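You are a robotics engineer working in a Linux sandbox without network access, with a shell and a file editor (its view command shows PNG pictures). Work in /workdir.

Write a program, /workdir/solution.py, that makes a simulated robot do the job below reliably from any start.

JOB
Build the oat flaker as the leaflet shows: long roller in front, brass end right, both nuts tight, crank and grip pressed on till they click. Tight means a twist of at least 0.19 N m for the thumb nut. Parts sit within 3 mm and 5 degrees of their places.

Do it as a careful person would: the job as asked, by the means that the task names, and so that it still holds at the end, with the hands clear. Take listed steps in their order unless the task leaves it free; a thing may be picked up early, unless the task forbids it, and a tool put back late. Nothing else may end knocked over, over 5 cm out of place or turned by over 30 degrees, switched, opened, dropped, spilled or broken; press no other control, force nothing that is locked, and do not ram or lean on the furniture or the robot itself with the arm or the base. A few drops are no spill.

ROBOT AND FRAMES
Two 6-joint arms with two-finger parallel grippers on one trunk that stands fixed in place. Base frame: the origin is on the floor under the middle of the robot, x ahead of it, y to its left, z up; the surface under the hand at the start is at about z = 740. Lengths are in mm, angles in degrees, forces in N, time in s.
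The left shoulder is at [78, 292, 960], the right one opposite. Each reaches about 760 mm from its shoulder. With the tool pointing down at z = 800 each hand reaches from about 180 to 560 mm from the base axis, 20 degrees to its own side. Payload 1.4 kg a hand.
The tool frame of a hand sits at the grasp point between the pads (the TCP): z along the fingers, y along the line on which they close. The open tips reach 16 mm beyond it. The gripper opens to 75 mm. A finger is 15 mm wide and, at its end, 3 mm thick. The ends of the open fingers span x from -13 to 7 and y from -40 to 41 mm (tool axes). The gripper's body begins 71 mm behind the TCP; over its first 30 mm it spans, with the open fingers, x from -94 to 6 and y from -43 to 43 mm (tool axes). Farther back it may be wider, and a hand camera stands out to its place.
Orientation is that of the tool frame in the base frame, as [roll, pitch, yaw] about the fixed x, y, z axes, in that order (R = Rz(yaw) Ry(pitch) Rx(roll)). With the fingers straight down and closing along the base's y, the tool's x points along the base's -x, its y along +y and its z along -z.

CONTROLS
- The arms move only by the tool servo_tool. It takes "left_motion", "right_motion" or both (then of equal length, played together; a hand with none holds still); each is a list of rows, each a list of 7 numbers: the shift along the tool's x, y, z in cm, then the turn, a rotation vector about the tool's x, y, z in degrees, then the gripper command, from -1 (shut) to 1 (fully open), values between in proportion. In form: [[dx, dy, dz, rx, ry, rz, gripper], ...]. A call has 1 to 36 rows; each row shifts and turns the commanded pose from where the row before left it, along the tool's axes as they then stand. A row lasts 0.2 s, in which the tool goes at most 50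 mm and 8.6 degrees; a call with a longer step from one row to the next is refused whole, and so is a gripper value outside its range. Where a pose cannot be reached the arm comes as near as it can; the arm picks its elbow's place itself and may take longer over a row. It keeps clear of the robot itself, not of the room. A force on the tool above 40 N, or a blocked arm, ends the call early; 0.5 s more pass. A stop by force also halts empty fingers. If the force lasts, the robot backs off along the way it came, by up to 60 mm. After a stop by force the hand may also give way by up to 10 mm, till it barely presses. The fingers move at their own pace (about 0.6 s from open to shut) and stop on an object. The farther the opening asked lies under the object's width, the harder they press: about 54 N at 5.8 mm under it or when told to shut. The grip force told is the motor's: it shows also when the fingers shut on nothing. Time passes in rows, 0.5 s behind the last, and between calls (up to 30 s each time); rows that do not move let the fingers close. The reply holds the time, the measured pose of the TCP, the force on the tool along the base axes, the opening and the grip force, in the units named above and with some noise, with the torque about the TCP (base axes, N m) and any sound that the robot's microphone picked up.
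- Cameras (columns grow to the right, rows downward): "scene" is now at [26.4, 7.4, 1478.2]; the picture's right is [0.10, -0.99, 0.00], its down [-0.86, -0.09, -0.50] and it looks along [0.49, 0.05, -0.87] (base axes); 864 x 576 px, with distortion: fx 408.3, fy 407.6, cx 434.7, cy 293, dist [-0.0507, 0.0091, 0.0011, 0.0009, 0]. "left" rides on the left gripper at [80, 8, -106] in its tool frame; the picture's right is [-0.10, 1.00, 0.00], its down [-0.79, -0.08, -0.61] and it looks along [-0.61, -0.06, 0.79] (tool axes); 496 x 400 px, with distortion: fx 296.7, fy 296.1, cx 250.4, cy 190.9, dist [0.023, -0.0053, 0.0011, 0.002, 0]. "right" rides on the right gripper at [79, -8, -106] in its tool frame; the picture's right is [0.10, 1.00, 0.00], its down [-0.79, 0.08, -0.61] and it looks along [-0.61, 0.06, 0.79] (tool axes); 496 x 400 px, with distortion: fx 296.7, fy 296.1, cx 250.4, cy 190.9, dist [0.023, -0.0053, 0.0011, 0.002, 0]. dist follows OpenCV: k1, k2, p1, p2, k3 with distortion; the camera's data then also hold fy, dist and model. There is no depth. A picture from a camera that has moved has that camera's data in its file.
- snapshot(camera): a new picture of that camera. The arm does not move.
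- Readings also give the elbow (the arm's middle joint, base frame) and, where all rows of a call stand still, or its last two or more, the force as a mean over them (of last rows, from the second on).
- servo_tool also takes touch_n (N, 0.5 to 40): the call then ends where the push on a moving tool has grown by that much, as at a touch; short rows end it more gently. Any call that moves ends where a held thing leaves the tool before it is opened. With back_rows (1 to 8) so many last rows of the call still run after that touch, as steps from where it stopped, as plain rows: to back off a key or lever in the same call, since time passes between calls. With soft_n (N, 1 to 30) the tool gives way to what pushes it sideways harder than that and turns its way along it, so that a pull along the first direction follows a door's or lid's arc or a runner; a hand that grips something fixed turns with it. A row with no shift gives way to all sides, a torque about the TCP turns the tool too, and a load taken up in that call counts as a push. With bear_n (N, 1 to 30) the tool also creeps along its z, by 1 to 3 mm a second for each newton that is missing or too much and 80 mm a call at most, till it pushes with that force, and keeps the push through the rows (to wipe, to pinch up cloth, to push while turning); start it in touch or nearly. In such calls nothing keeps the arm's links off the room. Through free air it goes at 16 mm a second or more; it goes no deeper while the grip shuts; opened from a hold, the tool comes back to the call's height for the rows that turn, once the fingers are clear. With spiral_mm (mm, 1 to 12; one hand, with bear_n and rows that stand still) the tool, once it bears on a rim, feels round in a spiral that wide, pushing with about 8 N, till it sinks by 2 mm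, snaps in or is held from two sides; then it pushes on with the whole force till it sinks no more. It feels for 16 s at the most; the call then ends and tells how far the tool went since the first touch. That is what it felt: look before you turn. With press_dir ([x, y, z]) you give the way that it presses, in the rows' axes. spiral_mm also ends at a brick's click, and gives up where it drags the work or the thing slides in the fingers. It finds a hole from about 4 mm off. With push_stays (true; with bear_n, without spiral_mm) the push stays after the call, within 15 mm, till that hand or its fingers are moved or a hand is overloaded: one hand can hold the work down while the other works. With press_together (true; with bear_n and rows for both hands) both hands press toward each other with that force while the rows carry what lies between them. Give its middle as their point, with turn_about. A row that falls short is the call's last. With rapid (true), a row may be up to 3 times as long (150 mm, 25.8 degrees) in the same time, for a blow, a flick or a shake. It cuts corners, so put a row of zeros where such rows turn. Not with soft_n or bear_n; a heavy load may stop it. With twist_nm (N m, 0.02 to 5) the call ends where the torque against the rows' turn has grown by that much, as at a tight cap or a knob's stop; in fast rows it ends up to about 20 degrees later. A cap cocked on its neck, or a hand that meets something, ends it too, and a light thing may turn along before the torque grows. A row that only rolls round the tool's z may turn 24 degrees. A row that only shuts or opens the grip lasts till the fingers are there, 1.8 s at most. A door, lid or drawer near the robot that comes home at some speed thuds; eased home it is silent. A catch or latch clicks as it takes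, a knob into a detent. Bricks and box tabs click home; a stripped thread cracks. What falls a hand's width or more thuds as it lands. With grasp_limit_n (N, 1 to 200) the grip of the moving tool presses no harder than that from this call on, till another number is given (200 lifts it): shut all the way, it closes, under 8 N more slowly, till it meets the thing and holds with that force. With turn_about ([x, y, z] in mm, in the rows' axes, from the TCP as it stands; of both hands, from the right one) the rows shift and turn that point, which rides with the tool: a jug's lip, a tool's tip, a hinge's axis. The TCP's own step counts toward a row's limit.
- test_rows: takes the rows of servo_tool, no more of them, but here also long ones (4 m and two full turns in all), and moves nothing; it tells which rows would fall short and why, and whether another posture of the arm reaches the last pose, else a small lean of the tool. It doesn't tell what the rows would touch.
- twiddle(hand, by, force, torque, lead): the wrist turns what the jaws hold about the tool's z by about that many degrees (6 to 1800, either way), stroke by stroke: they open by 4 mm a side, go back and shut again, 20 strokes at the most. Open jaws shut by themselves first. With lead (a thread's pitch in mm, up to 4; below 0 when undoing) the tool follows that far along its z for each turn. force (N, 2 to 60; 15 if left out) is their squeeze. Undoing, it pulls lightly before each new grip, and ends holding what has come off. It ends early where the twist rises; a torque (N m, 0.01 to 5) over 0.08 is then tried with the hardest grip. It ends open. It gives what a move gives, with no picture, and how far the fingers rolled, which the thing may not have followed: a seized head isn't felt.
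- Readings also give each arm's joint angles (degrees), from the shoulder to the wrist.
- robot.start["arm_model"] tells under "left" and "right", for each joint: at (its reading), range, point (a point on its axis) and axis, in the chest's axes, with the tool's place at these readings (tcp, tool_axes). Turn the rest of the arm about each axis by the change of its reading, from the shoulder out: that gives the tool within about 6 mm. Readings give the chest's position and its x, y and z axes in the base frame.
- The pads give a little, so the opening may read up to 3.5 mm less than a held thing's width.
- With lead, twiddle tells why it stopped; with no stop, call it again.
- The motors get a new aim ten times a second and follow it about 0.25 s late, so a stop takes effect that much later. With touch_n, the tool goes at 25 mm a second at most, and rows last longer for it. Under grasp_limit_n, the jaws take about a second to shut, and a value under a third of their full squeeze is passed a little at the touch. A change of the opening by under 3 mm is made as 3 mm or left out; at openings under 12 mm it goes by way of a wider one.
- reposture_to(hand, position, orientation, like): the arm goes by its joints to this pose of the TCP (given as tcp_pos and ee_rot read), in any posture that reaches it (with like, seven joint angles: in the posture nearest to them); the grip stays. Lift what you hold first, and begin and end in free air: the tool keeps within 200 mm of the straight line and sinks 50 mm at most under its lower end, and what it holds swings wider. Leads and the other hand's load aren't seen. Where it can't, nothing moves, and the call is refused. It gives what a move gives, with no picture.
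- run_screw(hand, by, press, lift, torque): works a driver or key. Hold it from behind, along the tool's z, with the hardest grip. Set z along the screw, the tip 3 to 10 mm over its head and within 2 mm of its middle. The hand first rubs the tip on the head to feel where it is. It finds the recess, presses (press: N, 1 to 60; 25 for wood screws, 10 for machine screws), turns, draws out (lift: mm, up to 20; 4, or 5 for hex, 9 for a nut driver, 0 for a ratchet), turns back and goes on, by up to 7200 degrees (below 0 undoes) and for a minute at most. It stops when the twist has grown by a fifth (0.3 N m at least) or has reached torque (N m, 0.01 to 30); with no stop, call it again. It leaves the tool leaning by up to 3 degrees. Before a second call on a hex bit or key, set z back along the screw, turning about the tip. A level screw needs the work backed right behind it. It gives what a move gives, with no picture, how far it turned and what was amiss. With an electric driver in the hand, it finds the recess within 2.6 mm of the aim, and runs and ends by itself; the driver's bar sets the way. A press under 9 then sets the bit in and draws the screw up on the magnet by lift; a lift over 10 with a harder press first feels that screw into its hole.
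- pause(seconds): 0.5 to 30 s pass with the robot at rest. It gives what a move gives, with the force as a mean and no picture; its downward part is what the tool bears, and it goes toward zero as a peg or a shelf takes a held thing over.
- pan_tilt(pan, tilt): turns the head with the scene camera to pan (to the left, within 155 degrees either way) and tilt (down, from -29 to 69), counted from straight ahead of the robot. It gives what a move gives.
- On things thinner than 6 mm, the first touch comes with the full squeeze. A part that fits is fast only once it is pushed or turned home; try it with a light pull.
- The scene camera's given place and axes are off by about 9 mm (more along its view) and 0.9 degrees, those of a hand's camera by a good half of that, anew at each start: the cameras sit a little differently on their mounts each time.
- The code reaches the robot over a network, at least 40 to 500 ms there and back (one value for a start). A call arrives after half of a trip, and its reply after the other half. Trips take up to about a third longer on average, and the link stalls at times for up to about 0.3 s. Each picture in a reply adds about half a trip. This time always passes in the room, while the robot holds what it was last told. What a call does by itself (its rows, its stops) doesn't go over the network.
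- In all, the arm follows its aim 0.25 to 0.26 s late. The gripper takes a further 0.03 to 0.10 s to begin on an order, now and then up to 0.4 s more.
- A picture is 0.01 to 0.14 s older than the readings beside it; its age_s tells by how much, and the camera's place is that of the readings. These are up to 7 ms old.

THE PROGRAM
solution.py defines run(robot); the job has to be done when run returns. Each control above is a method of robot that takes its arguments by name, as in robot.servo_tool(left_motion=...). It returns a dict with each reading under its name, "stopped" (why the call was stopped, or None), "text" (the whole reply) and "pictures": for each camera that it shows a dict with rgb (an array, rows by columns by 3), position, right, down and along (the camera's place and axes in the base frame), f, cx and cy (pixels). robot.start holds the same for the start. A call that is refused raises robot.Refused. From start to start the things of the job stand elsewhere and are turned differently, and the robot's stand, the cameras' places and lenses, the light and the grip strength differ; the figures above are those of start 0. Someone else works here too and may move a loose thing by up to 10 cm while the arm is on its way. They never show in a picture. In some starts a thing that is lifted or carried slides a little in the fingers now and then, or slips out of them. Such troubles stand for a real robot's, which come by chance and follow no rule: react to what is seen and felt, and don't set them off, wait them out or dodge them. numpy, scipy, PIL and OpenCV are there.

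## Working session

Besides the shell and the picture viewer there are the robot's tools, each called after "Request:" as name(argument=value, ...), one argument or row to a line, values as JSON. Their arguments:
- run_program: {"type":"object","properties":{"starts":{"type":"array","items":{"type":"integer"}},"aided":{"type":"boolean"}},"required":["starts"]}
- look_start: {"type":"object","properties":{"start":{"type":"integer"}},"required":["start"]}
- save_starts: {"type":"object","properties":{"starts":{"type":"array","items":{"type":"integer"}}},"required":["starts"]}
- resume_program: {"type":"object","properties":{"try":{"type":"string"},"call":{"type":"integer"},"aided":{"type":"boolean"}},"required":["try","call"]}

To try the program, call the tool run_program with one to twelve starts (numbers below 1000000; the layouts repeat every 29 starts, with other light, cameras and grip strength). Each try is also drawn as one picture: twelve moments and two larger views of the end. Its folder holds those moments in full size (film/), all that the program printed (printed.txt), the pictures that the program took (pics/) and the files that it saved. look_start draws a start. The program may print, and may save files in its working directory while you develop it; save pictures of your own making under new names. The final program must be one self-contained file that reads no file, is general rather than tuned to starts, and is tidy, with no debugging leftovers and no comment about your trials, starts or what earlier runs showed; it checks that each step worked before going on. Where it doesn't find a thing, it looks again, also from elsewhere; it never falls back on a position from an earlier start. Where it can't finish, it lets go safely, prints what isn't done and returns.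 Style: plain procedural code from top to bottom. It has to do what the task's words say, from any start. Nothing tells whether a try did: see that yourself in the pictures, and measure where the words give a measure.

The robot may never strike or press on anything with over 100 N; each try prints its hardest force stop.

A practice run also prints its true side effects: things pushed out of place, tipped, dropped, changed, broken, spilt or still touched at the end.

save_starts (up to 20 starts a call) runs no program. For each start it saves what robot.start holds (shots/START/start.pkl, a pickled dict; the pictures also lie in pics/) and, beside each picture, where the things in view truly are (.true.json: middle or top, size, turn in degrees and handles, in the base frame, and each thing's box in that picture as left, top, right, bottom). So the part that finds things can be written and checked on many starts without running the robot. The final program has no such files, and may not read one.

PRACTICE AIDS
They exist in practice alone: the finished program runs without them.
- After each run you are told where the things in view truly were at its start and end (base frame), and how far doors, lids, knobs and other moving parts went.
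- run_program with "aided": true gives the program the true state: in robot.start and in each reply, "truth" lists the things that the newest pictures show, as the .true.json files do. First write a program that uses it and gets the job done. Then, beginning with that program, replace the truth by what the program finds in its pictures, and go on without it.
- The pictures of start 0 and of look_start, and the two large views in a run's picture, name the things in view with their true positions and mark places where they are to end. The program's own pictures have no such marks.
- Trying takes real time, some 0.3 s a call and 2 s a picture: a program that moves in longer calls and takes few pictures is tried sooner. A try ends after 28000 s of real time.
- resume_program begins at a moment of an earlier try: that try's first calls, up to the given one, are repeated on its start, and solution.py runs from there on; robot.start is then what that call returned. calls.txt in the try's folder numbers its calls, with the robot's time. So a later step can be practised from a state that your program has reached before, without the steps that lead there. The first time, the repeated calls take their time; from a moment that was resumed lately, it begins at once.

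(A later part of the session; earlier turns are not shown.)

```bash
cd /workdir && ls && ls dev src && wc -l src/*.py
```

```text
dev
pics
runs
shots
solution.py
src
start0
tr.py
dev:
a5.py
after_21.py
after_g.py
after_k.py
after_survey.py
all.sh
base.py
basefit.py
basefit2.py
best.py
build.py
cl.py
clr.py
crop.py
dims.py
ds.py
e1.py
e2.py
e3.py
e4.py
e5.py
ed.py
ehead.py
fake.py
fake2.py
fing.py
fing2.py
geo.py
kin.py
kin2.py
lay.py
lens.py
lg.sh
lib0.py
mc.py
models.py
mont.py
nuts.py
off.py
ov.py
par.pkl
pm.py
pm2.py
rc.py
runlist.txt
seat.py
seq.py
states
sv.py
t.py
t1.py
t2.py
t3.py
top.py
trace.txt
undef.py
wrap.py

src:
a_geom.py
b_model.py
c_arm.py
c_parts.py
d_belief.py
e_vision.py
f_find.py
g_move.py
h_plan.py
i_look.py
j_handle.py
k_base.py
l_job.py
   164 src/a_geom.py
    49 src/b_model.py
    75 src/c_arm.py
   113 src/c_parts.py
   158 src/d_belief.py
   220 src/e_vision.py
   269 src/f_find.py
   250 src/g_move.py
   231 src/h_plan.py
   143 src/i_look.py
   438 src/j_handle.py
   142 src/k_base.py
   291 src/l_job.py
  2543 total
```

```bash
cd /workdir && cat src/a_geom.py src/b_model.py src/c_arm.py
```

```text
"""Builds the oat flaker: base, cheeks, bearings, rollers, keepers, deck, nuts, crank, grip, hopper, lid, box.

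Lengths are in mm and angles in degrees unless a name says otherwise. Poses are 4x4 matrices.
"""
import itertools

import cv2
import numpy as np
from scipy.spatial import ConvexHull

TABLE = 740.0
HANDS = ("left", "right")
SIDE = {"left": 1, "right": -1}
EYE = np.eye(4)


# ------------------------------------------------------------------ poses

def shift(x=0.0, y=0.0, z=0.0):
    T = np.eye(4)
    T[:3, 3] = x, y, z
    return T


def turn(axis, angle):
    c, s = np.cos(np.radians(angle)), np.sin(np.radians(angle))
    i, j = (axis + 1) % 3, (axis + 2) % 3
    T = np.eye(4)
    T[i, i], T[i, j], T[j, i], T[j, j] = c, -s, s, c
    return T


def inv(T):
    U = np.eye(4)
    U[:3, :3] = T[:3, :3].T
    U[:3, 3] = -T[:3, :3].T @ T[:3, 3]
    return U


def apply(T, P):
    return np.asarray(P, float) @ T[:3, :3].T + T[:3, 3]


def twist(d):
    """The pose for a shift d[:3] and a rotation vector d[3:] in radians."""
    T = shift(*d[:3])
    T[:3, :3] = cv2.Rodrigues(np.array(d[3:], float))[0]
    return T


def untwist(T):
    R = T[:3, :3]
    w = np.array([R[2, 1] - R[1, 2], R[0, 2] - R[2, 0], R[1, 0] - R[0, 1]]) / 2
    if np.trace(R) < 2.999:
        w = cv2.Rodrigues(R)[0].ravel()
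    return np.concatenate([T[:3, 3], w])


def adjoint(T):
    """Carries a small twist from the frame T to the frame that T is given in."""
    x, y, z = T[:3, 3]
    A = np.zeros((6, 6))
    A[:3, :3] = A[3:, 3:] = T[:3, :3]
    A[:3, 3:] = np.array([[0, -z, y], [z, 0, -x], [-y, x, 0]]) @ T[:3, :3]
    return A


def gap(A, B):
    """Distance and angle between two poses."""
    cosine = (np.trace(A[:3, :3].T @ B[:3, :3]) - 1) / 2
    return np.linalg.norm(A[:3, 3] - B[:3, 3]), np.degrees(np.arccos(np.clip(cosine, -1, 1)))


def blend(A, B, share):
    return A @ twist(share * untwist(inv(A) @ B))


def frame(origin, y, z):
    y, z = np.array(y, float) / np.linalg.norm(y), np.array(z, float) / np.linalg.norm(z)
    T = shift(*origin)
    T[:3, :3] = np.array([np.cross(y, z), y, z]).T
    return T


def heading(v):
    return np.degrees(np.arctan2(v[1], v[0]))


def wrap(angle):
    return (angle + 180) % 360 - 180


def spread(mm, degrees):
    """Standard deviations of a twist from one or three lengths and one or three angles."""
    return np.concatenate([np.ones(3) * mm, np.radians(np.ones(3) * degrees)])


# ------------------------------------------------------------------ shapes

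def solid(points, colour=None, smooth=False):
    points = np.array(points, float)
    hull = ConvexHull(points)
    planes, label = np.unique(np.round(hull.equations, 4) + 0.0, axis=0, return_inverse=True)
    normals = planes[label.ravel(), :3]
    edges = []
    for i, triangle in enumerate(hull.simplices):
        for k, j in enumerate(hull.neighbors[i]):
            bend = normals[i] @ normals[j]
            if i < j and bend < 0.9999:
                edges.append((*np.delete(triangle, k), normals[i], normals[j], smooth and bend > 0.8))
    return dict(points=points, planes=planes, edges=edges, faces=(points[hull.simplices], normals), colour=colour)


def box(x, y, z, colour=None):
    """A block; each extent is a pair of limits or a half width."""
    limits = [(-a, a) if np.isscalar(a) else a for a in (x, y, z)]
    return solid(list(itertools.product(*limits)), colour)


def ring(axis, centre, radius, at, n=20):
    a = np.arange(n) * 2 * np.pi / n
    return np.insert(np.c_[centre[0] + radius * np.cos(a), centre[1] + radius * np.sin(a)], axis, at, axis=1)


def rod(axis, centre, radius, span, colour=None, n=20):
    return solid(np.vstack([ring(axis, centre, radius, at, n) for at in span]), colour, True)


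def depth(planes, P):
    """Signed distance (a lower bound outside) from each solid to each point."""
    return (planes[:, :, :3] @ P.T + planes[:, :, 3:]).max(1)


def hull_of(solids, step=4.0):
    """Solids with points along their edges, for telling what touches what."""
    planes = np.zeros((len(solids), max(len(s["planes"]) for s in solids), 4))
    planes[:, :, 3] = -1e6
    wire = []
    for i, s in enumerate(solids):
        planes[i, :len(s["planes"])] = s["planes"]
        for a, b, *_ in s["edges"]:
            a, b = s["points"][a], s["points"][b]
            wire.append(np.linspace(a, b, 2 + int(np.linalg.norm(b - a) / step)))
    wire = np.vstack(wire)
    wire = wire[np.unique(np.round(wire / (step / 3)), axis=0, return_index=True)[1]]
    points = np.vstack([s["points"] for s in solids])
    low, high = points.min(0), points.max(0)
    return dict(solids=solids, planes=planes, wire=wire, points=points, low=low, high=high,
                mid=(low + high) / 2, radius=np.linalg.norm(points - (low + high) / 2, axis=1).max())


def clearance(a, A, b, B, most):
    """Distance between shape a at pose A and shape b at pose B, as far as it is under `most`."""
    T = inv(A) @ B
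    middle = T[:3, :3] @ b["mid"] + T[:3, 3]
    if np.linalg.norm(middle - np.clip(middle, a["low"], a["high"])) > b["radius"] + most:
        return most
    for shape, P in ((a, apply(T, b["wire"])), (b, apply(inv(T), a["wire"]))):
        P = P[((P > shape["low"] - most) & (P < shape["high"] + most)).all(1)]
        if len(P):
            most = min(most, depth(shape["planes"], P).min())
        if most < 0:
            break
    return most


# Each material's colours beside the table's: a tolerance and a line of (log R/G, log B/G, log G) from lit to shaded.
PALETTE = dict(paper=(0.12, (-0.05, 0.1, 0.35), (0.05, -0.05, -0.1), (0.1, -0.1, -1.0)),
               cream=(0.06, (0.02, -0.04, 0.15), (0.08, -0.14, -0.3), (0.12, -0.17, -1.2)),
               steel=(0.09, (-0.06, 0.14, 0.25), (0.03, -0.02, -0.6), (0.2, -0.2, -1.1)),
               wood=(0.1, (0.11, -0.23, 0.12), (0.33, -0.38, -0.65), (0.6, -0.7, -1.6), (0.6, -0.4, -2.3)),
               green=(0.13, (-0.2, -0.1, -0.45), (-0.42, -0.2, -1.0), (-0.15, -0.15, -2.2)),
               bronze=(0.19, (0.3, -0.3, -0.6), (0.5, -0.55, -1.0), (0.62, -1.05, -1.3), (0.85, -0.6, -2.1), (0.6, 0.0, -2.8)),
               brass=(0.13, (0.08, -0.33, 0.05), (0.3, -0.7, -0.7), (0.42, -1.1, -1.2), (0.4, -0.7, -1.9)),
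               brown=(0.13, (0.2, -0.08, -0.7), (0.4, -0.27, -1.1), (0.4, -0.22, -1.8), (0.2, 0.0, -2.6)),
               red=(0.16, (0.42, -0.12, -0.25), (0.8, -0.35, -0.8), (1.1, -0.55, -1.5), (1.1, -0.2, -2.4)))


def model(solids, holes=(), step=2.5):
    """A shape with the edges that show in pictures and coloured points on its faces.

    An edge row holds: point, direction, the normals of both faces, whether it is a facet of a round face, length.
    """
    shape = hull_of(solids, 3.0)
    rows = []
    for s in solids:
        for a, b, first, second, smooth in s["edges"]:
            a, b = s["points"][a], s["points"][b]
            length = np.linalg.norm(b - a)
            n = max(1, round(length / step))
            rows += [[*(a + (b - a) * (k + 0.5) / n), *(b - a) / length, *first, *second, smooth, length / n] for k in range(n)]
    rows = np.array(rows)
    angle = (np.arange(24)[:, None] + 0.5) * np.pi / 12
    around = rows[:, None, :3] + 0.2 * (np.cos(angle) * rows[:, None, 6:9] + np.sin(angle) * np.cross(rows[:, 3:6], rows[:, 6:9])[:, None])
    deep = depth(shape["planes"], around.reshape(-1, 3))
    inside = (deep.min(0) < 0).reshape(-1, 24)
    colours = np.array([s["colour"] for s in solids])[deep.argmin(0)].reshape(-1, 24)
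    mixed = np.array([len(set(c[i])) > 1 for c, i in zip(colours, inside)])
    rows = rows[~inside.all(1) & ((inside.sum(1) != 12) | mixed | (rows[:, 12] > 0))]
    rows = rows[np.sort(np.unique(np.round(rows[:, :3] * 2), axis=0, return_index=True)[1])]
    for axis, centre, radius, at in holes:
        P = ring(axis, centre, radius, at, 12)
        along = (np.roll(P, -1, 0) - np.roll(P, 1, 0)) / radius
        rows = np.vstack([rows, np.c_[P, along, np.zeros((12, 7)), np.full(12, radius / 2)]])
    corners = np.vstack([s["faces"][0] for s in solids])
    normals = np.vstack([s["faces"][1] for s in solids])
    paint = np.concatenate([[list(PALETTE).index(s["colour"])] * len(s["faces"][1]) for s in solids])
    area = np.linalg.norm(np.cross(corners[:, 1] - corners[:, 0], corners[:, 2] - corners[:, 0]), axis=1) / 2
    picks = np.searchsorted(np.cumsum(area), (np.arange(900) + 0.5) / 900 * area.sum())
    P = np.einsum("ni,nik->nk", np.random.default_rng(0).dirichlet(np.ones(3), 900), corners[picks])
    outer = depth(shape["planes"], P + 0.3 * normals[picks]).min(0) > 0
    return dict(shape, edge=rows, skin=P[outer], normals=normals[picks][outer], paint=paint[picks][outer], patch=area.sum() / 900,
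                sights={})


# ------------------------------------------------------------------ the arms

DOWN = turn(1, 180)
UPPER_ARM, FOREARM, WRIST = 264.0, 252.2, 74.0
TOOL = shift(44.0, 0, 166.3)
JOINT_AXES = (2, 1, 1, 1, 0, 2)
LINKS = (None, shift(20), shift(z=UPPER_ARM), shift(z=FOREARM), shift(z=WRIST), EYE)
JOINT_LOW = np.array([-125, -70, 16, -69, -83, -113.0])
JOINT_HIGH = np.array([125, 113, 150, 97, 83, 113.0])
STIFFNESS = np.radians([80, 80, 80, 10, 10, 10]) * 1000
FRICTION = np.array([0.25, 0.45, -0.45, 0.3, 0.25, 0.2])
MOUNT = {"right": np.array([[0.0976, -0.7872, -0.6089, 79.5], [0.9952, 0.0772, 0.0597, -7.8],
                            [0.0, -0.6118, 0.791, -105.8], [0, 0, 0, 1]])}
MOUNT["left"] = np.diag([1, -1, 1, 1.0]) @ MOUNT["right"] @ np.diag([-1, 1, 1, 1.0])


def shoulder(hand):
    return shift(60, 300 * SIDE[hand], 960)


def chain(hand, q):
    """The frames of the six joints and of the tool."""
    frames, T = [], shoulder(hand)
    for link, axis, angle in zip(LINKS, JOINT_AXES, q):
        T = (T if link is None else T @ link) @ turn(axis, angle)
        frames.append(T)
    return frames + [T @ TOOL]


def joints_for(hand, T):
    """Joint angles, elbow up, that bring the tool to T or stretch the arm toward it. T may be an array of poses."""
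    x, y, z = (T[..., k, 3] - T[..., k, :3] @ TOOL[:3, 3] - shoulder(hand)[k, 3] for k in range(3))
    yaw = np.arctan2(y, x)
    c, s = np.cos(yaw), np.sin(yaw)
    across = [c * T[..., 1, k] - s * T[..., 0, k] for k in range(3)]
    pitch = np.arctan2(c * T[..., 0, 2] + s * T[..., 1, 2], T[..., 2, 2])
    out, up = np.hypot(x, y) - 20 - WRIST * np.sin(pitch), z - WRIST * np.cos(pitch)
    elbow = np.arccos(np.clip((out ** 2 + up ** 2 - UPPER_ARM ** 2 - FOREARM ** 2) / (2 * UPPER_ARM * FOREARM), -1, 1))
    lift = np.arctan2(out, up) - np.arctan2(FOREARM * np.sin(elbow), UPPER_ARM + FOREARM * np.cos(elbow))
    swing, roll = -np.arcsin(np.clip(across[2], -1, 1)), np.arctan2(across[0], across[1])
    return wrap(np.degrees(np.stack([yaw, lift, elbow, pitch - lift - elbow, swing, roll], -1)))


FINGER_SECTIONS = ((16.0, -5.0, 6.3, 3.0), (0.0, -18.5, 7.2, 5.0), (-13.0, -30.0, 7.8, 7.0),
                   (-42.0, -62.0, 8.5, 19.0), (-56.0, -94.0, 9.0, 25.0), (-70.0, -94.0, 9.0, 26.0))


def finger_shape(side):
    cuts = [[(x, side * y, z) for x in (back, front) for y in (0, thick)] for z, back, front, thick in FINGER_SECTIONS]
    return hull_of([solid(a + b) for a, b in zip(cuts, cuts[1:])], 3.0)


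FINGERS = {side: finger_shape(side) for side in (1, -1)}
PALM = hull_of([box((-95, 9), 46, (-101, -68)), rod(2, (-44, 0), 32, (-200, -101), n=12)], 6.0)
LENS = hull_of([box(17, 17, (-30, 4))], 6.0)
STALK = hull_of([solid([(x + a, y, z + b) for x, z in ((-15, -150), (85, -120)) for a, b in ((0, 0), (3, 12), (1, -6))
                        for y in (-14, 14)])], 6.0)
WRIST_MOTOR = hull_of([rod(0, (0, 0), 34, (-36, 98), n=12)], 8.0)
WRIST_LINK = hull_of([box((-38, 70), 40, (-36, 45))], 8.0)
FOREARM_LINK = hull_of([box((-45, 35), 32, (0, FOREARM))], 12.0)
UPPER_LINK = hull_of([box(45, 45, (-40, UPPER_ARM + 40))], 30.0)


def finger_shapes(T, width):
    return [(FINGERS[side], T @ shift(y=side * width / 2), 0.0) for side in FINGERS]


def robot_shapes(hand, T, width):
    """The solid parts of a hand and its arm, each with its pose and the berth it is given."""
    frames = chain(hand, joints_for(hand, T))
    return finger_shapes(T, width) + [
        (PALM, T, 4.0), (LENS, T @ MOUNT[hand], 5.0), (STALK, T, 5.0), (WRIST_LINK, frames[3] @ turn(2, 180), 10.0),
        (WRIST_MOTOR, frames[3] @ shift(z=WRIST) @ turn(2, 180), 10.0), (FOREARM_LINK, frames[2], 10.0)]
```

```bash
cd /workdir && cat src/c_parts.py src/d_belief.py
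```

```text
# ------------------------------------------------------------------ the parts
# Each part has the axes of the finished flaker: x to the right, y to the back, z up.

BOTH = (-1, 1)
X, Y, Z = np.eye(3)
ROUGH, LOOSE = 2.0, 4.0


def span(side, a, b):
    return sorted((side * a, side * b))


def walls(levels, thick, colour):
    """A square funnel through levels of (height, half length, half width)."""
    found = []
    for pair in zip(levels, levels[1:]):
        for s in BOTH:
            for along in BOTH:
                found.append(solid([((s, u)[::along][0] * (x - d), (s, u)[::along][1] * (y - d), z)
                                    for z, x, y in pair for d in (0, thick) for u in BOTH], colour))
    return found


def resting(shape, down):
    """The pose in which a shape lies on z = 0, over the origin, with about this side down."""
    planes = ConvexHull(shape["points"]).equations
    way = -(planes[:, :3] @ shape["centre"] + planes[:, 3]) / np.maximum(planes[:, :3] @ down, 1e-9)
    up = -down if shape["spin"] is not None else -planes[way.argmin(), :3]
    T = inv(frame(shape["centre"], np.cross(up, X if abs(up[0]) < 0.7 else Y), up))
    return shift(z=-apply(T, shape["points"])[:, 2].min()) @ T


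def flat(width, axis, *centres, fault=0.0):
    """Places where a part can be pinched along an axis. From a fault of ROUGH on, that is only good for moving it;
    from LOOSE on, the part shifts in the fingers."""
    return [(np.array(centre, float), axis, width, fault) for centre in centres]


def around(width, axis, *centres, angles=range(0, 180, 15), fault=0.0):
    """Places where something round can be pinched from all sides."""
    return [pinch for a in angles for pinch in flat(width, apply(turn(axis, a), np.eye(3)[(axis + 2) % 3]), *centres, fault=fault)]


def askew(width, axis, *centres, angle=22):
    """Pinches that meet a part at an angle, so that it turns as the fingers shut."""
    return [pinch for side in BOTH for pinch in flat(width, apply(turn(2, side * angle), axis), *centres, fault=LOOSE)]


def part(solids, holes=(), centre=None, downs=(-Z,), usual=1, spin=None, twin=None, pinches=(), step=2.5):
    """A part's shape with the sides it can lie on (`downs`, of which the first `usual` are likely),
    the axis it is round about (`spin`) and the axis of a half turn that changes nothing (`twin`)."""
    shape = model(solids, holes, step)
    shape.update(centre=shape["mid"] if centre is None else np.array(centre, float), usual=usual, spin=spin, pinches=pinches,
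                 twins=[EYE] if twin is None else [EYE, turn(twin, 180)])
    spins = [EYE] if spin is None else [turn(spin, a) for a in range(0, 360, 15)]
    return dict(shape, rests=[resting(shape, down) for down in downs], alike=np.array([A @ B for A in shape["twins"] for B in spins]))


def roller(end, **more):
    solids = [rod(0, (0, 0), 18, (-30.8, 30.8), "steel"), *[rod(0, (0, 0), 3.9, span(s, 30.8, 72), "steel") for s in BOTH], *end]
    shape = part(solids, centre=(0, 0, 0), spin=0, pinches=flat(36, Y, (0, 0, 0), (-16, 0, 0), (16, 0, 0)), **more)
    return dict(shape, rests=[shift(z=28), shift(z=18)])


PARTS = dict(
    base=part([box(88.2, 68.8, (0, 13.2), "green"), box(35.6, 68.3, (13.2, 18.7), "wood"),
               *[box(span(s, 54.4, 87.9), 68.3, (13.2, 18.7), "wood") for s in BOTH],
               *[box(span(s, 35.6, 54.4), span(t, 55.3, 68.3), (13.2, 18.7), "wood") for s in BOTH for t in BOTH],
               box(29.5, (51, 60.4), (18.7, 30.1), "wood"), *[rod(2, (45 * s, 0), 2.85, (13.2, 148), "steel") for s in BOTH]],
              centre=(0, 0, 15)),
    cheek=part([box(8.9, 55, (0, 75), "wood"), box(8.9, 10.2, (75, 105), "wood"),
                *[box(8.9, span(s, 27, 55), (75, 105), "wood") for s in BOTH]], [(2, (0, 0), 3.5, 105)],
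               downs=(-Z, X, Y, Z), twin=2,
               pinches=flat(18, X, *[(0, y, z) for y in (0, 20, 40) for z in (15, 40, 62)], (0, 0, 90), (0, 41, 90))
               + flat(28, Y, (0, 41, 92), fault=ROUGH) + flat(20.4, Y, (0, 0, 92), fault=ROUGH)),
    bearing=part([box(12.6, 4.3, (0, 7.7), "bronze"), *[box(12.6, span(s, 4.3, 7.83), (0, 30), "bronze") for s in BOTH],
                  *[box(span(s, 9.5, 12.6), span(t, 7.83, 11.05), (0, 30), "bronze") for s in BOTH for t in BOTH]],
                 downs=(-Z, X, Y, Z), twin=2, step=1.5,
                 pinches=flat(25.2, X, (0, 0, 15), (0, 0, 20)) + flat(22.1, Y, (0, 0, 15), fault=ROUGH) + flat(30, Z, (0, 0, 15), fault=ROUGH)
                 + askew(33, X, (0, 0, 15), angle=30) + askew(33, Y, (0, 0, 15), angle=30)),
    short=roller([], twin=2),
    long=roller([rod(0, (0, 0), 3.9, (72, 98), "brass")]),
    keeper=part([box(8.95, 55, (13.3, 25), "brown"), *[box(8.9, span(s, 14.85, 22.45), (0, 13.3), "brown") for s in BOTH]],
                [(2, (0, 0), 3.5, 25)], centre=(0, 0, 17), downs=(-Z, X, Z), twin=2,
                pinches=flat(18, X, *[(0, y, 19) for y in (0, 19, 38, 48)]) + flat(11.7, Z, (0, 0, 19), (0, 38, 19), fault=ROUGH)
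                + around(21, 1, *[(0, y, 19) for y in (0, 35, 47)], angles=(30, 45, 60, 120, 135, 150), fault=LOOSE)),
    deck=part([*[box(span(s, 23.5, 60), 55, (0, 7.7), "green") for s in BOTH], *[box(23.5, span(s, 17.6, 55), (0, 7.7), "green") for s in BOTH]],
              [(2, (45 * s, 0), 3.7, 7.7) for s in BOTH], twin=2,
              pinches=flat(36.5, X, *[(41.75, y, 4.5) for y in (-9, 0, 9)]) + flat(37.4, Y, *[(x, 36.3, 4.5) for x in (-13, 0, 13)])
              + askew(45, X, (41.75, 0, 4.5)) + askew(46, Y, (0, 36.3, 4.5))),
    nut=part([rod(2, (0, 0), 12.25, (0, 16), "brass")], downs=(-Z, X), spin=2, step=1.5,
             pinches=flat(24.5, Y, (0, 0, 9)) + flat(16, Z, (0, 0, 8), fault=ROUGH)),
    crank=part([rod(0, (0, 0), 11, (0, 15.4), "red"), box((0, 9.65), 7.25, (-71, -7), "red"), rod(0, (0, -62.7), 3.7, (9.65, 27.8), "steel")],
               [(0, (0, 0), 5.3, 0)], centre=(7, 0, -27), downs=(-Y, Y, -X, X), usual=3,
               pinches=flat(15.4, X, (7.7, 0, 0)) + flat(9.65, X, (4.8, 0, -24), (4.8, 0, -40)) + flat(22, Y, (7.7, 0, 0)) + flat(14.5, Y, (4.8, 0, -30))),
    grip=part([rod(0, (0, 0), 10.6, (0, 47), "brown")], downs=(-X, -Z), usual=2, spin=0, step=2.0, pinches=flat(21.2, Y, (24, 0, 0), (34, 0, 0))),
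    hopper=part(walls([(0, 21.2, 16), (6.5, 21.2, 16)], 3, "cream") + walls([(6.5, 24.7, 18.5), (24.1, 24.7, 18.5), (70.1, 48, 43), (88, 48, 43)], 3, "cream"),
                centre=(0, 0, 53), downs=(-Z, X, Y, Z), twin=2,
                pinches=flat(3, X, *[(46.5, y, 80) for y in (-24, 0, 24)]) + flat(3, Y, *[(x, 41.5, 80) for x in (-28, 0, 28)])
                + flat(49.4, X, (0, 0, 14)) + flat(37, Y, (0, 0, 14))
                + askew(18, X, (46.5, -8, 82), (46.5, 8, 82)) + askew(18, Y, (-12, 41.5, 82), (12, 41.5, 82))),
    lid=part([box(44.3, 39.3, (0, 7.5), "wood"), box(50, 45, (7.5, 13.2), "wood"), rod(2, (0, 0), 7.6, (13.2, 23.9), "brown"),
              rod(2, (0, 0), 10.9, (23.9, 34), "brown")], centre=(0, 0, 9), twin=2, pinches=around(21.8, 2, (0, 0, 28))),
    box=part([box(35, 50.1, (0, 3.4), "wood"), *walls([(3.4, 35, 50.1), (45, 35, 50.1)], 3.85, "wood"),
              rod(1, (0, 26), 5, (-59.3, -50.1), "brown"), rod(1, (0, 26), 7.7, (-67.8, -59.3), "brown")], centre=(0, -3, 18), downs=(-Z, X, -X),
             pinches=flat(3.85, X, *[(33.1 * s, y, 35) for s in BOTH for y in (-30, 0, 30)]) + flat(3.85, Y, (0, 48.2, 35), (0, -48.2, 40))
             + around(15.4, 1, (0, -63.5, 26))),
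    rack=part([box(58.3, 50.2, (0, 5.8), "wood"), *[box(span(s, 45.4, 55.3), y, z, "wood") for s in BOTH for y, z in (
        (50.2, (5.8, 24)), (31.2, (24, 30.6)), ((39.6, 50.2), (24, 30.6)), ((-50.2, -39.6), (24, 30.6)))]], twin=2),
    leaflet=part([solid([(x, y + d, z) for x in (-218, 218) for y, z in ((0, 0), (154, 268)) for d in (0, 3)], "paper")], step=8.0))
PARTS["leaflet"].update(rests=[shift(y=-77)], yaws=(-130, -50))


# ------------------------------------------------------------------ what is known, and how well
# One Kalman filter holds the errors of both arms, the place of the scene camera and the pose of every thing.
# An arm's errors: six joint offsets, the sag of three joints, twists at the tool and at the foot, and a
# twist that changes as the arm moves.

WANDER = spread(0.6, 0.15)
ARM_SPREAD = np.concatenate([np.radians([0.4, 0.4, 0.3, 1.9, 1.3, 1.9]), np.radians([0.4, 0.3, 0.4]), spread(1.0, 0.25),
                             spread((7.5, 1.5, 1.2), (0.25, 0.4, 0.3)), WANDER])
ARM_USUAL = np.zeros(27)
ARM_USUAL[[1, 3, 17, 19]] = np.radians(0.9), np.radians(-0.5), 1.3, np.radians(-1.0)

arms = {}
things = {}
belief = dict(cov=np.zeros((0, 0)), white={}, phantoms=[])


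def new_block(sd):
    n = len(belief["cov"])
    belief["cov"] = np.pad(belief["cov"], (0, len(sd)))
    belief["cov"][n:, n:] = np.diag(sd ** 2)
    return slice(n, n + len(sd))


def add_thing(name, kind):
    things[name] = dict(kind=kind, parent=None, local=EYE, found=False, placed=False, fell=False, vouched=False, examined=False,
                        out=None, block=new_block(spread(1, 1)))


def true_pose(hand, reading):
    """Where the tool really is for a reading, and how that depends on the arm's errors."""
    error = arms[hand]["error"]
    q = joints_for(hand, reading)
    frames = chain(hand, q)
    out = np.array([np.cos(np.radians(q[0])), np.sin(np.radians(q[0])), 0]) / 1000
    weight = apply(reading, (-35, 0, -110))
    load = np.array([(weight - frames[j][:3, 3]) @ out for j in (1, 2, 3)]) * (1.6, 1.6, 1.0)
    load[0] += (frames[2][:3, 3] - frames[1][:3, 3]) @ out
    bent = chain(hand, q + np.degrees(error[:6] + np.r_[0, error[6:9] * load, 0, 0]))
    foot = shoulder(hand)
    tool = bent[-1] @ inv(frames[-1]) @ reading @ twist(error[9:15] + error[21:])
    back = inv(tool)
    joints = np.array([adjoint(back @ F)[:, 3 + axis] for F, axis in zip(bent, JOINT_AXES)]).T
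    slope = np.hstack([joints, joints[:, 1:4] * load, np.eye(6), adjoint(back @ foot), np.eye(6)])
    return foot @ twist(error[15:21]) @ inv(foot) @ tool, slope


def reading_for(hand, goal):
    reading = goal
    for _ in range(4):
        reading = reading @ inv(true_pose(hand, reading)[0]) @ goal
    return reading


def estimate(name):
    """The pose of a thing or a hand, and how it depends on all that is estimated."""
    slope = np.zeros((6, len(belief["cov"])))
    if name is None:
        return EYE, slope
    if name in HANDS:
        T, slope[:, arms[name]["block"]] = true_pose(name, arms[name]["reading"])
        return T, slope
    thing = things[name]
    T, slope = estimate(thing["parent"])
    slope = adjoint(inv(thing["local"])) @ slope
    slope[:, thing["block"]] += np.eye(6)
    return T @ thing["local"], slope


def where(name):
    if name is None:
        return EYE
    if name in HANDS:
        return arms[name]["tool"]
    return where(things[name]["parent"]) @ things[name]["local"]


def relative(name, to):
    """The pose of one thing in another's frame, and its slope."""
    (A, slope_a), (B, slope_b) = estimate(to), estimate(name)
    T = inv(A) @ B
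    return T, slope_b - adjoint(inv(T)) @ slope_a


def loosen(name, sd, axes=EYE):
    """Adds doubt to a thing's pose; `axes` is the frame of `sd` within the thing."""
    block = things[name]["block"]
    belief["cov"][block, block] += adjoint(axes) @ np.diag(sd ** 2) @ adjoint(axes).T


def put(name, parent, local, sd, axes=EYE):
    """Forgets where a thing was and sets it anew."""
    thing = things[name]
    thing.update(parent=parent, local=local)
    belief["cov"][thing["block"], :] = belief["cov"][:, thing["block"]] = 0
    loosen(name, sd, axes)


def upright(T, point):
    """The frame at a point within T that has the room's axes."""
    return inv(T) @ shift(*apply(T, point))


def attach(name, parent):
    """Lets a thing ride on another parent from now on."""
    local, slope = relative(name, parent)
    change = np.eye(len(belief["cov"]))
    change[things[name]["block"]] = slope
    belief["cov"] = change @ belief["cov"] @ change.T
    things[name].update(parent=parent, local=local)


def regauge(name, T):
    """Takes T, in which a thing looks the same, for its pose."""
    thing, cov = things[name], belief["cov"]
    change = inv(where(name)) @ T
    cov[thing["block"], :] = adjoint(inv(change)) @ cov[thing["block"], :]
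    cov[:, thing["block"]] = cov[:, thing["block"]] @ adjoint(inv(change)).T
    thing["local"] = thing["local"] @ change


def root_of(name):
    parent = things[name]["parent"]
    return root_of(parent) if parent in things else name


def learn(slope, miss, noise):
    """The filter's update for a measurement that misses what was expected by `miss`."""
    cov = belief["cov"]
    gain = np.linalg.solve(slope @ cov @ slope.T + noise, slope @ cov).T
    step = gain @ miss
    cov = cov - gain @ slope @ cov
    belief["cov"] = (cov + cov.T) / 2
    for hand, arm in arms.items():
        arm["error"] = arm["error"] + step[arm["block"]]
        arm["tool"] = true_pose(hand, arm["reading"])[0]
    for thing in things.values():
        thing["local"] = thing["local"] @ twist(step[thing["block"]])


def expect(name, local, sd, axes=EYE):
    """Learns that a thing has about this pose on its parent; `axes` is the frame of `sd` within the thing."""
    T, slope = relative(name, things[name]["parent"])
    back = adjoint(inv(axes))
    learn(back @ slope, back @ untwist(inv(T) @ local), np.diag(sd ** 2))


def note_reading(hand, reading):
    arm = arms[hand]
    kept = np.exp(-np.abs(joints_for(hand, reading) - joints_for(hand, arm["reading"])).max() / 40)
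    wander = slice(arm["block"].stop - 6, arm["block"].stop)
    arm["error"][-6:] *= kept
    belief["cov"][wander, :] *= kept
    belief["cov"][:, wander] *= kept
    belief["cov"][wander, wander] += (1 - kept ** 2) * np.diag(WANDER ** 2)
    arm["reading"] = reading
    arm["tool"] = true_pose(hand, reading)[0]
```

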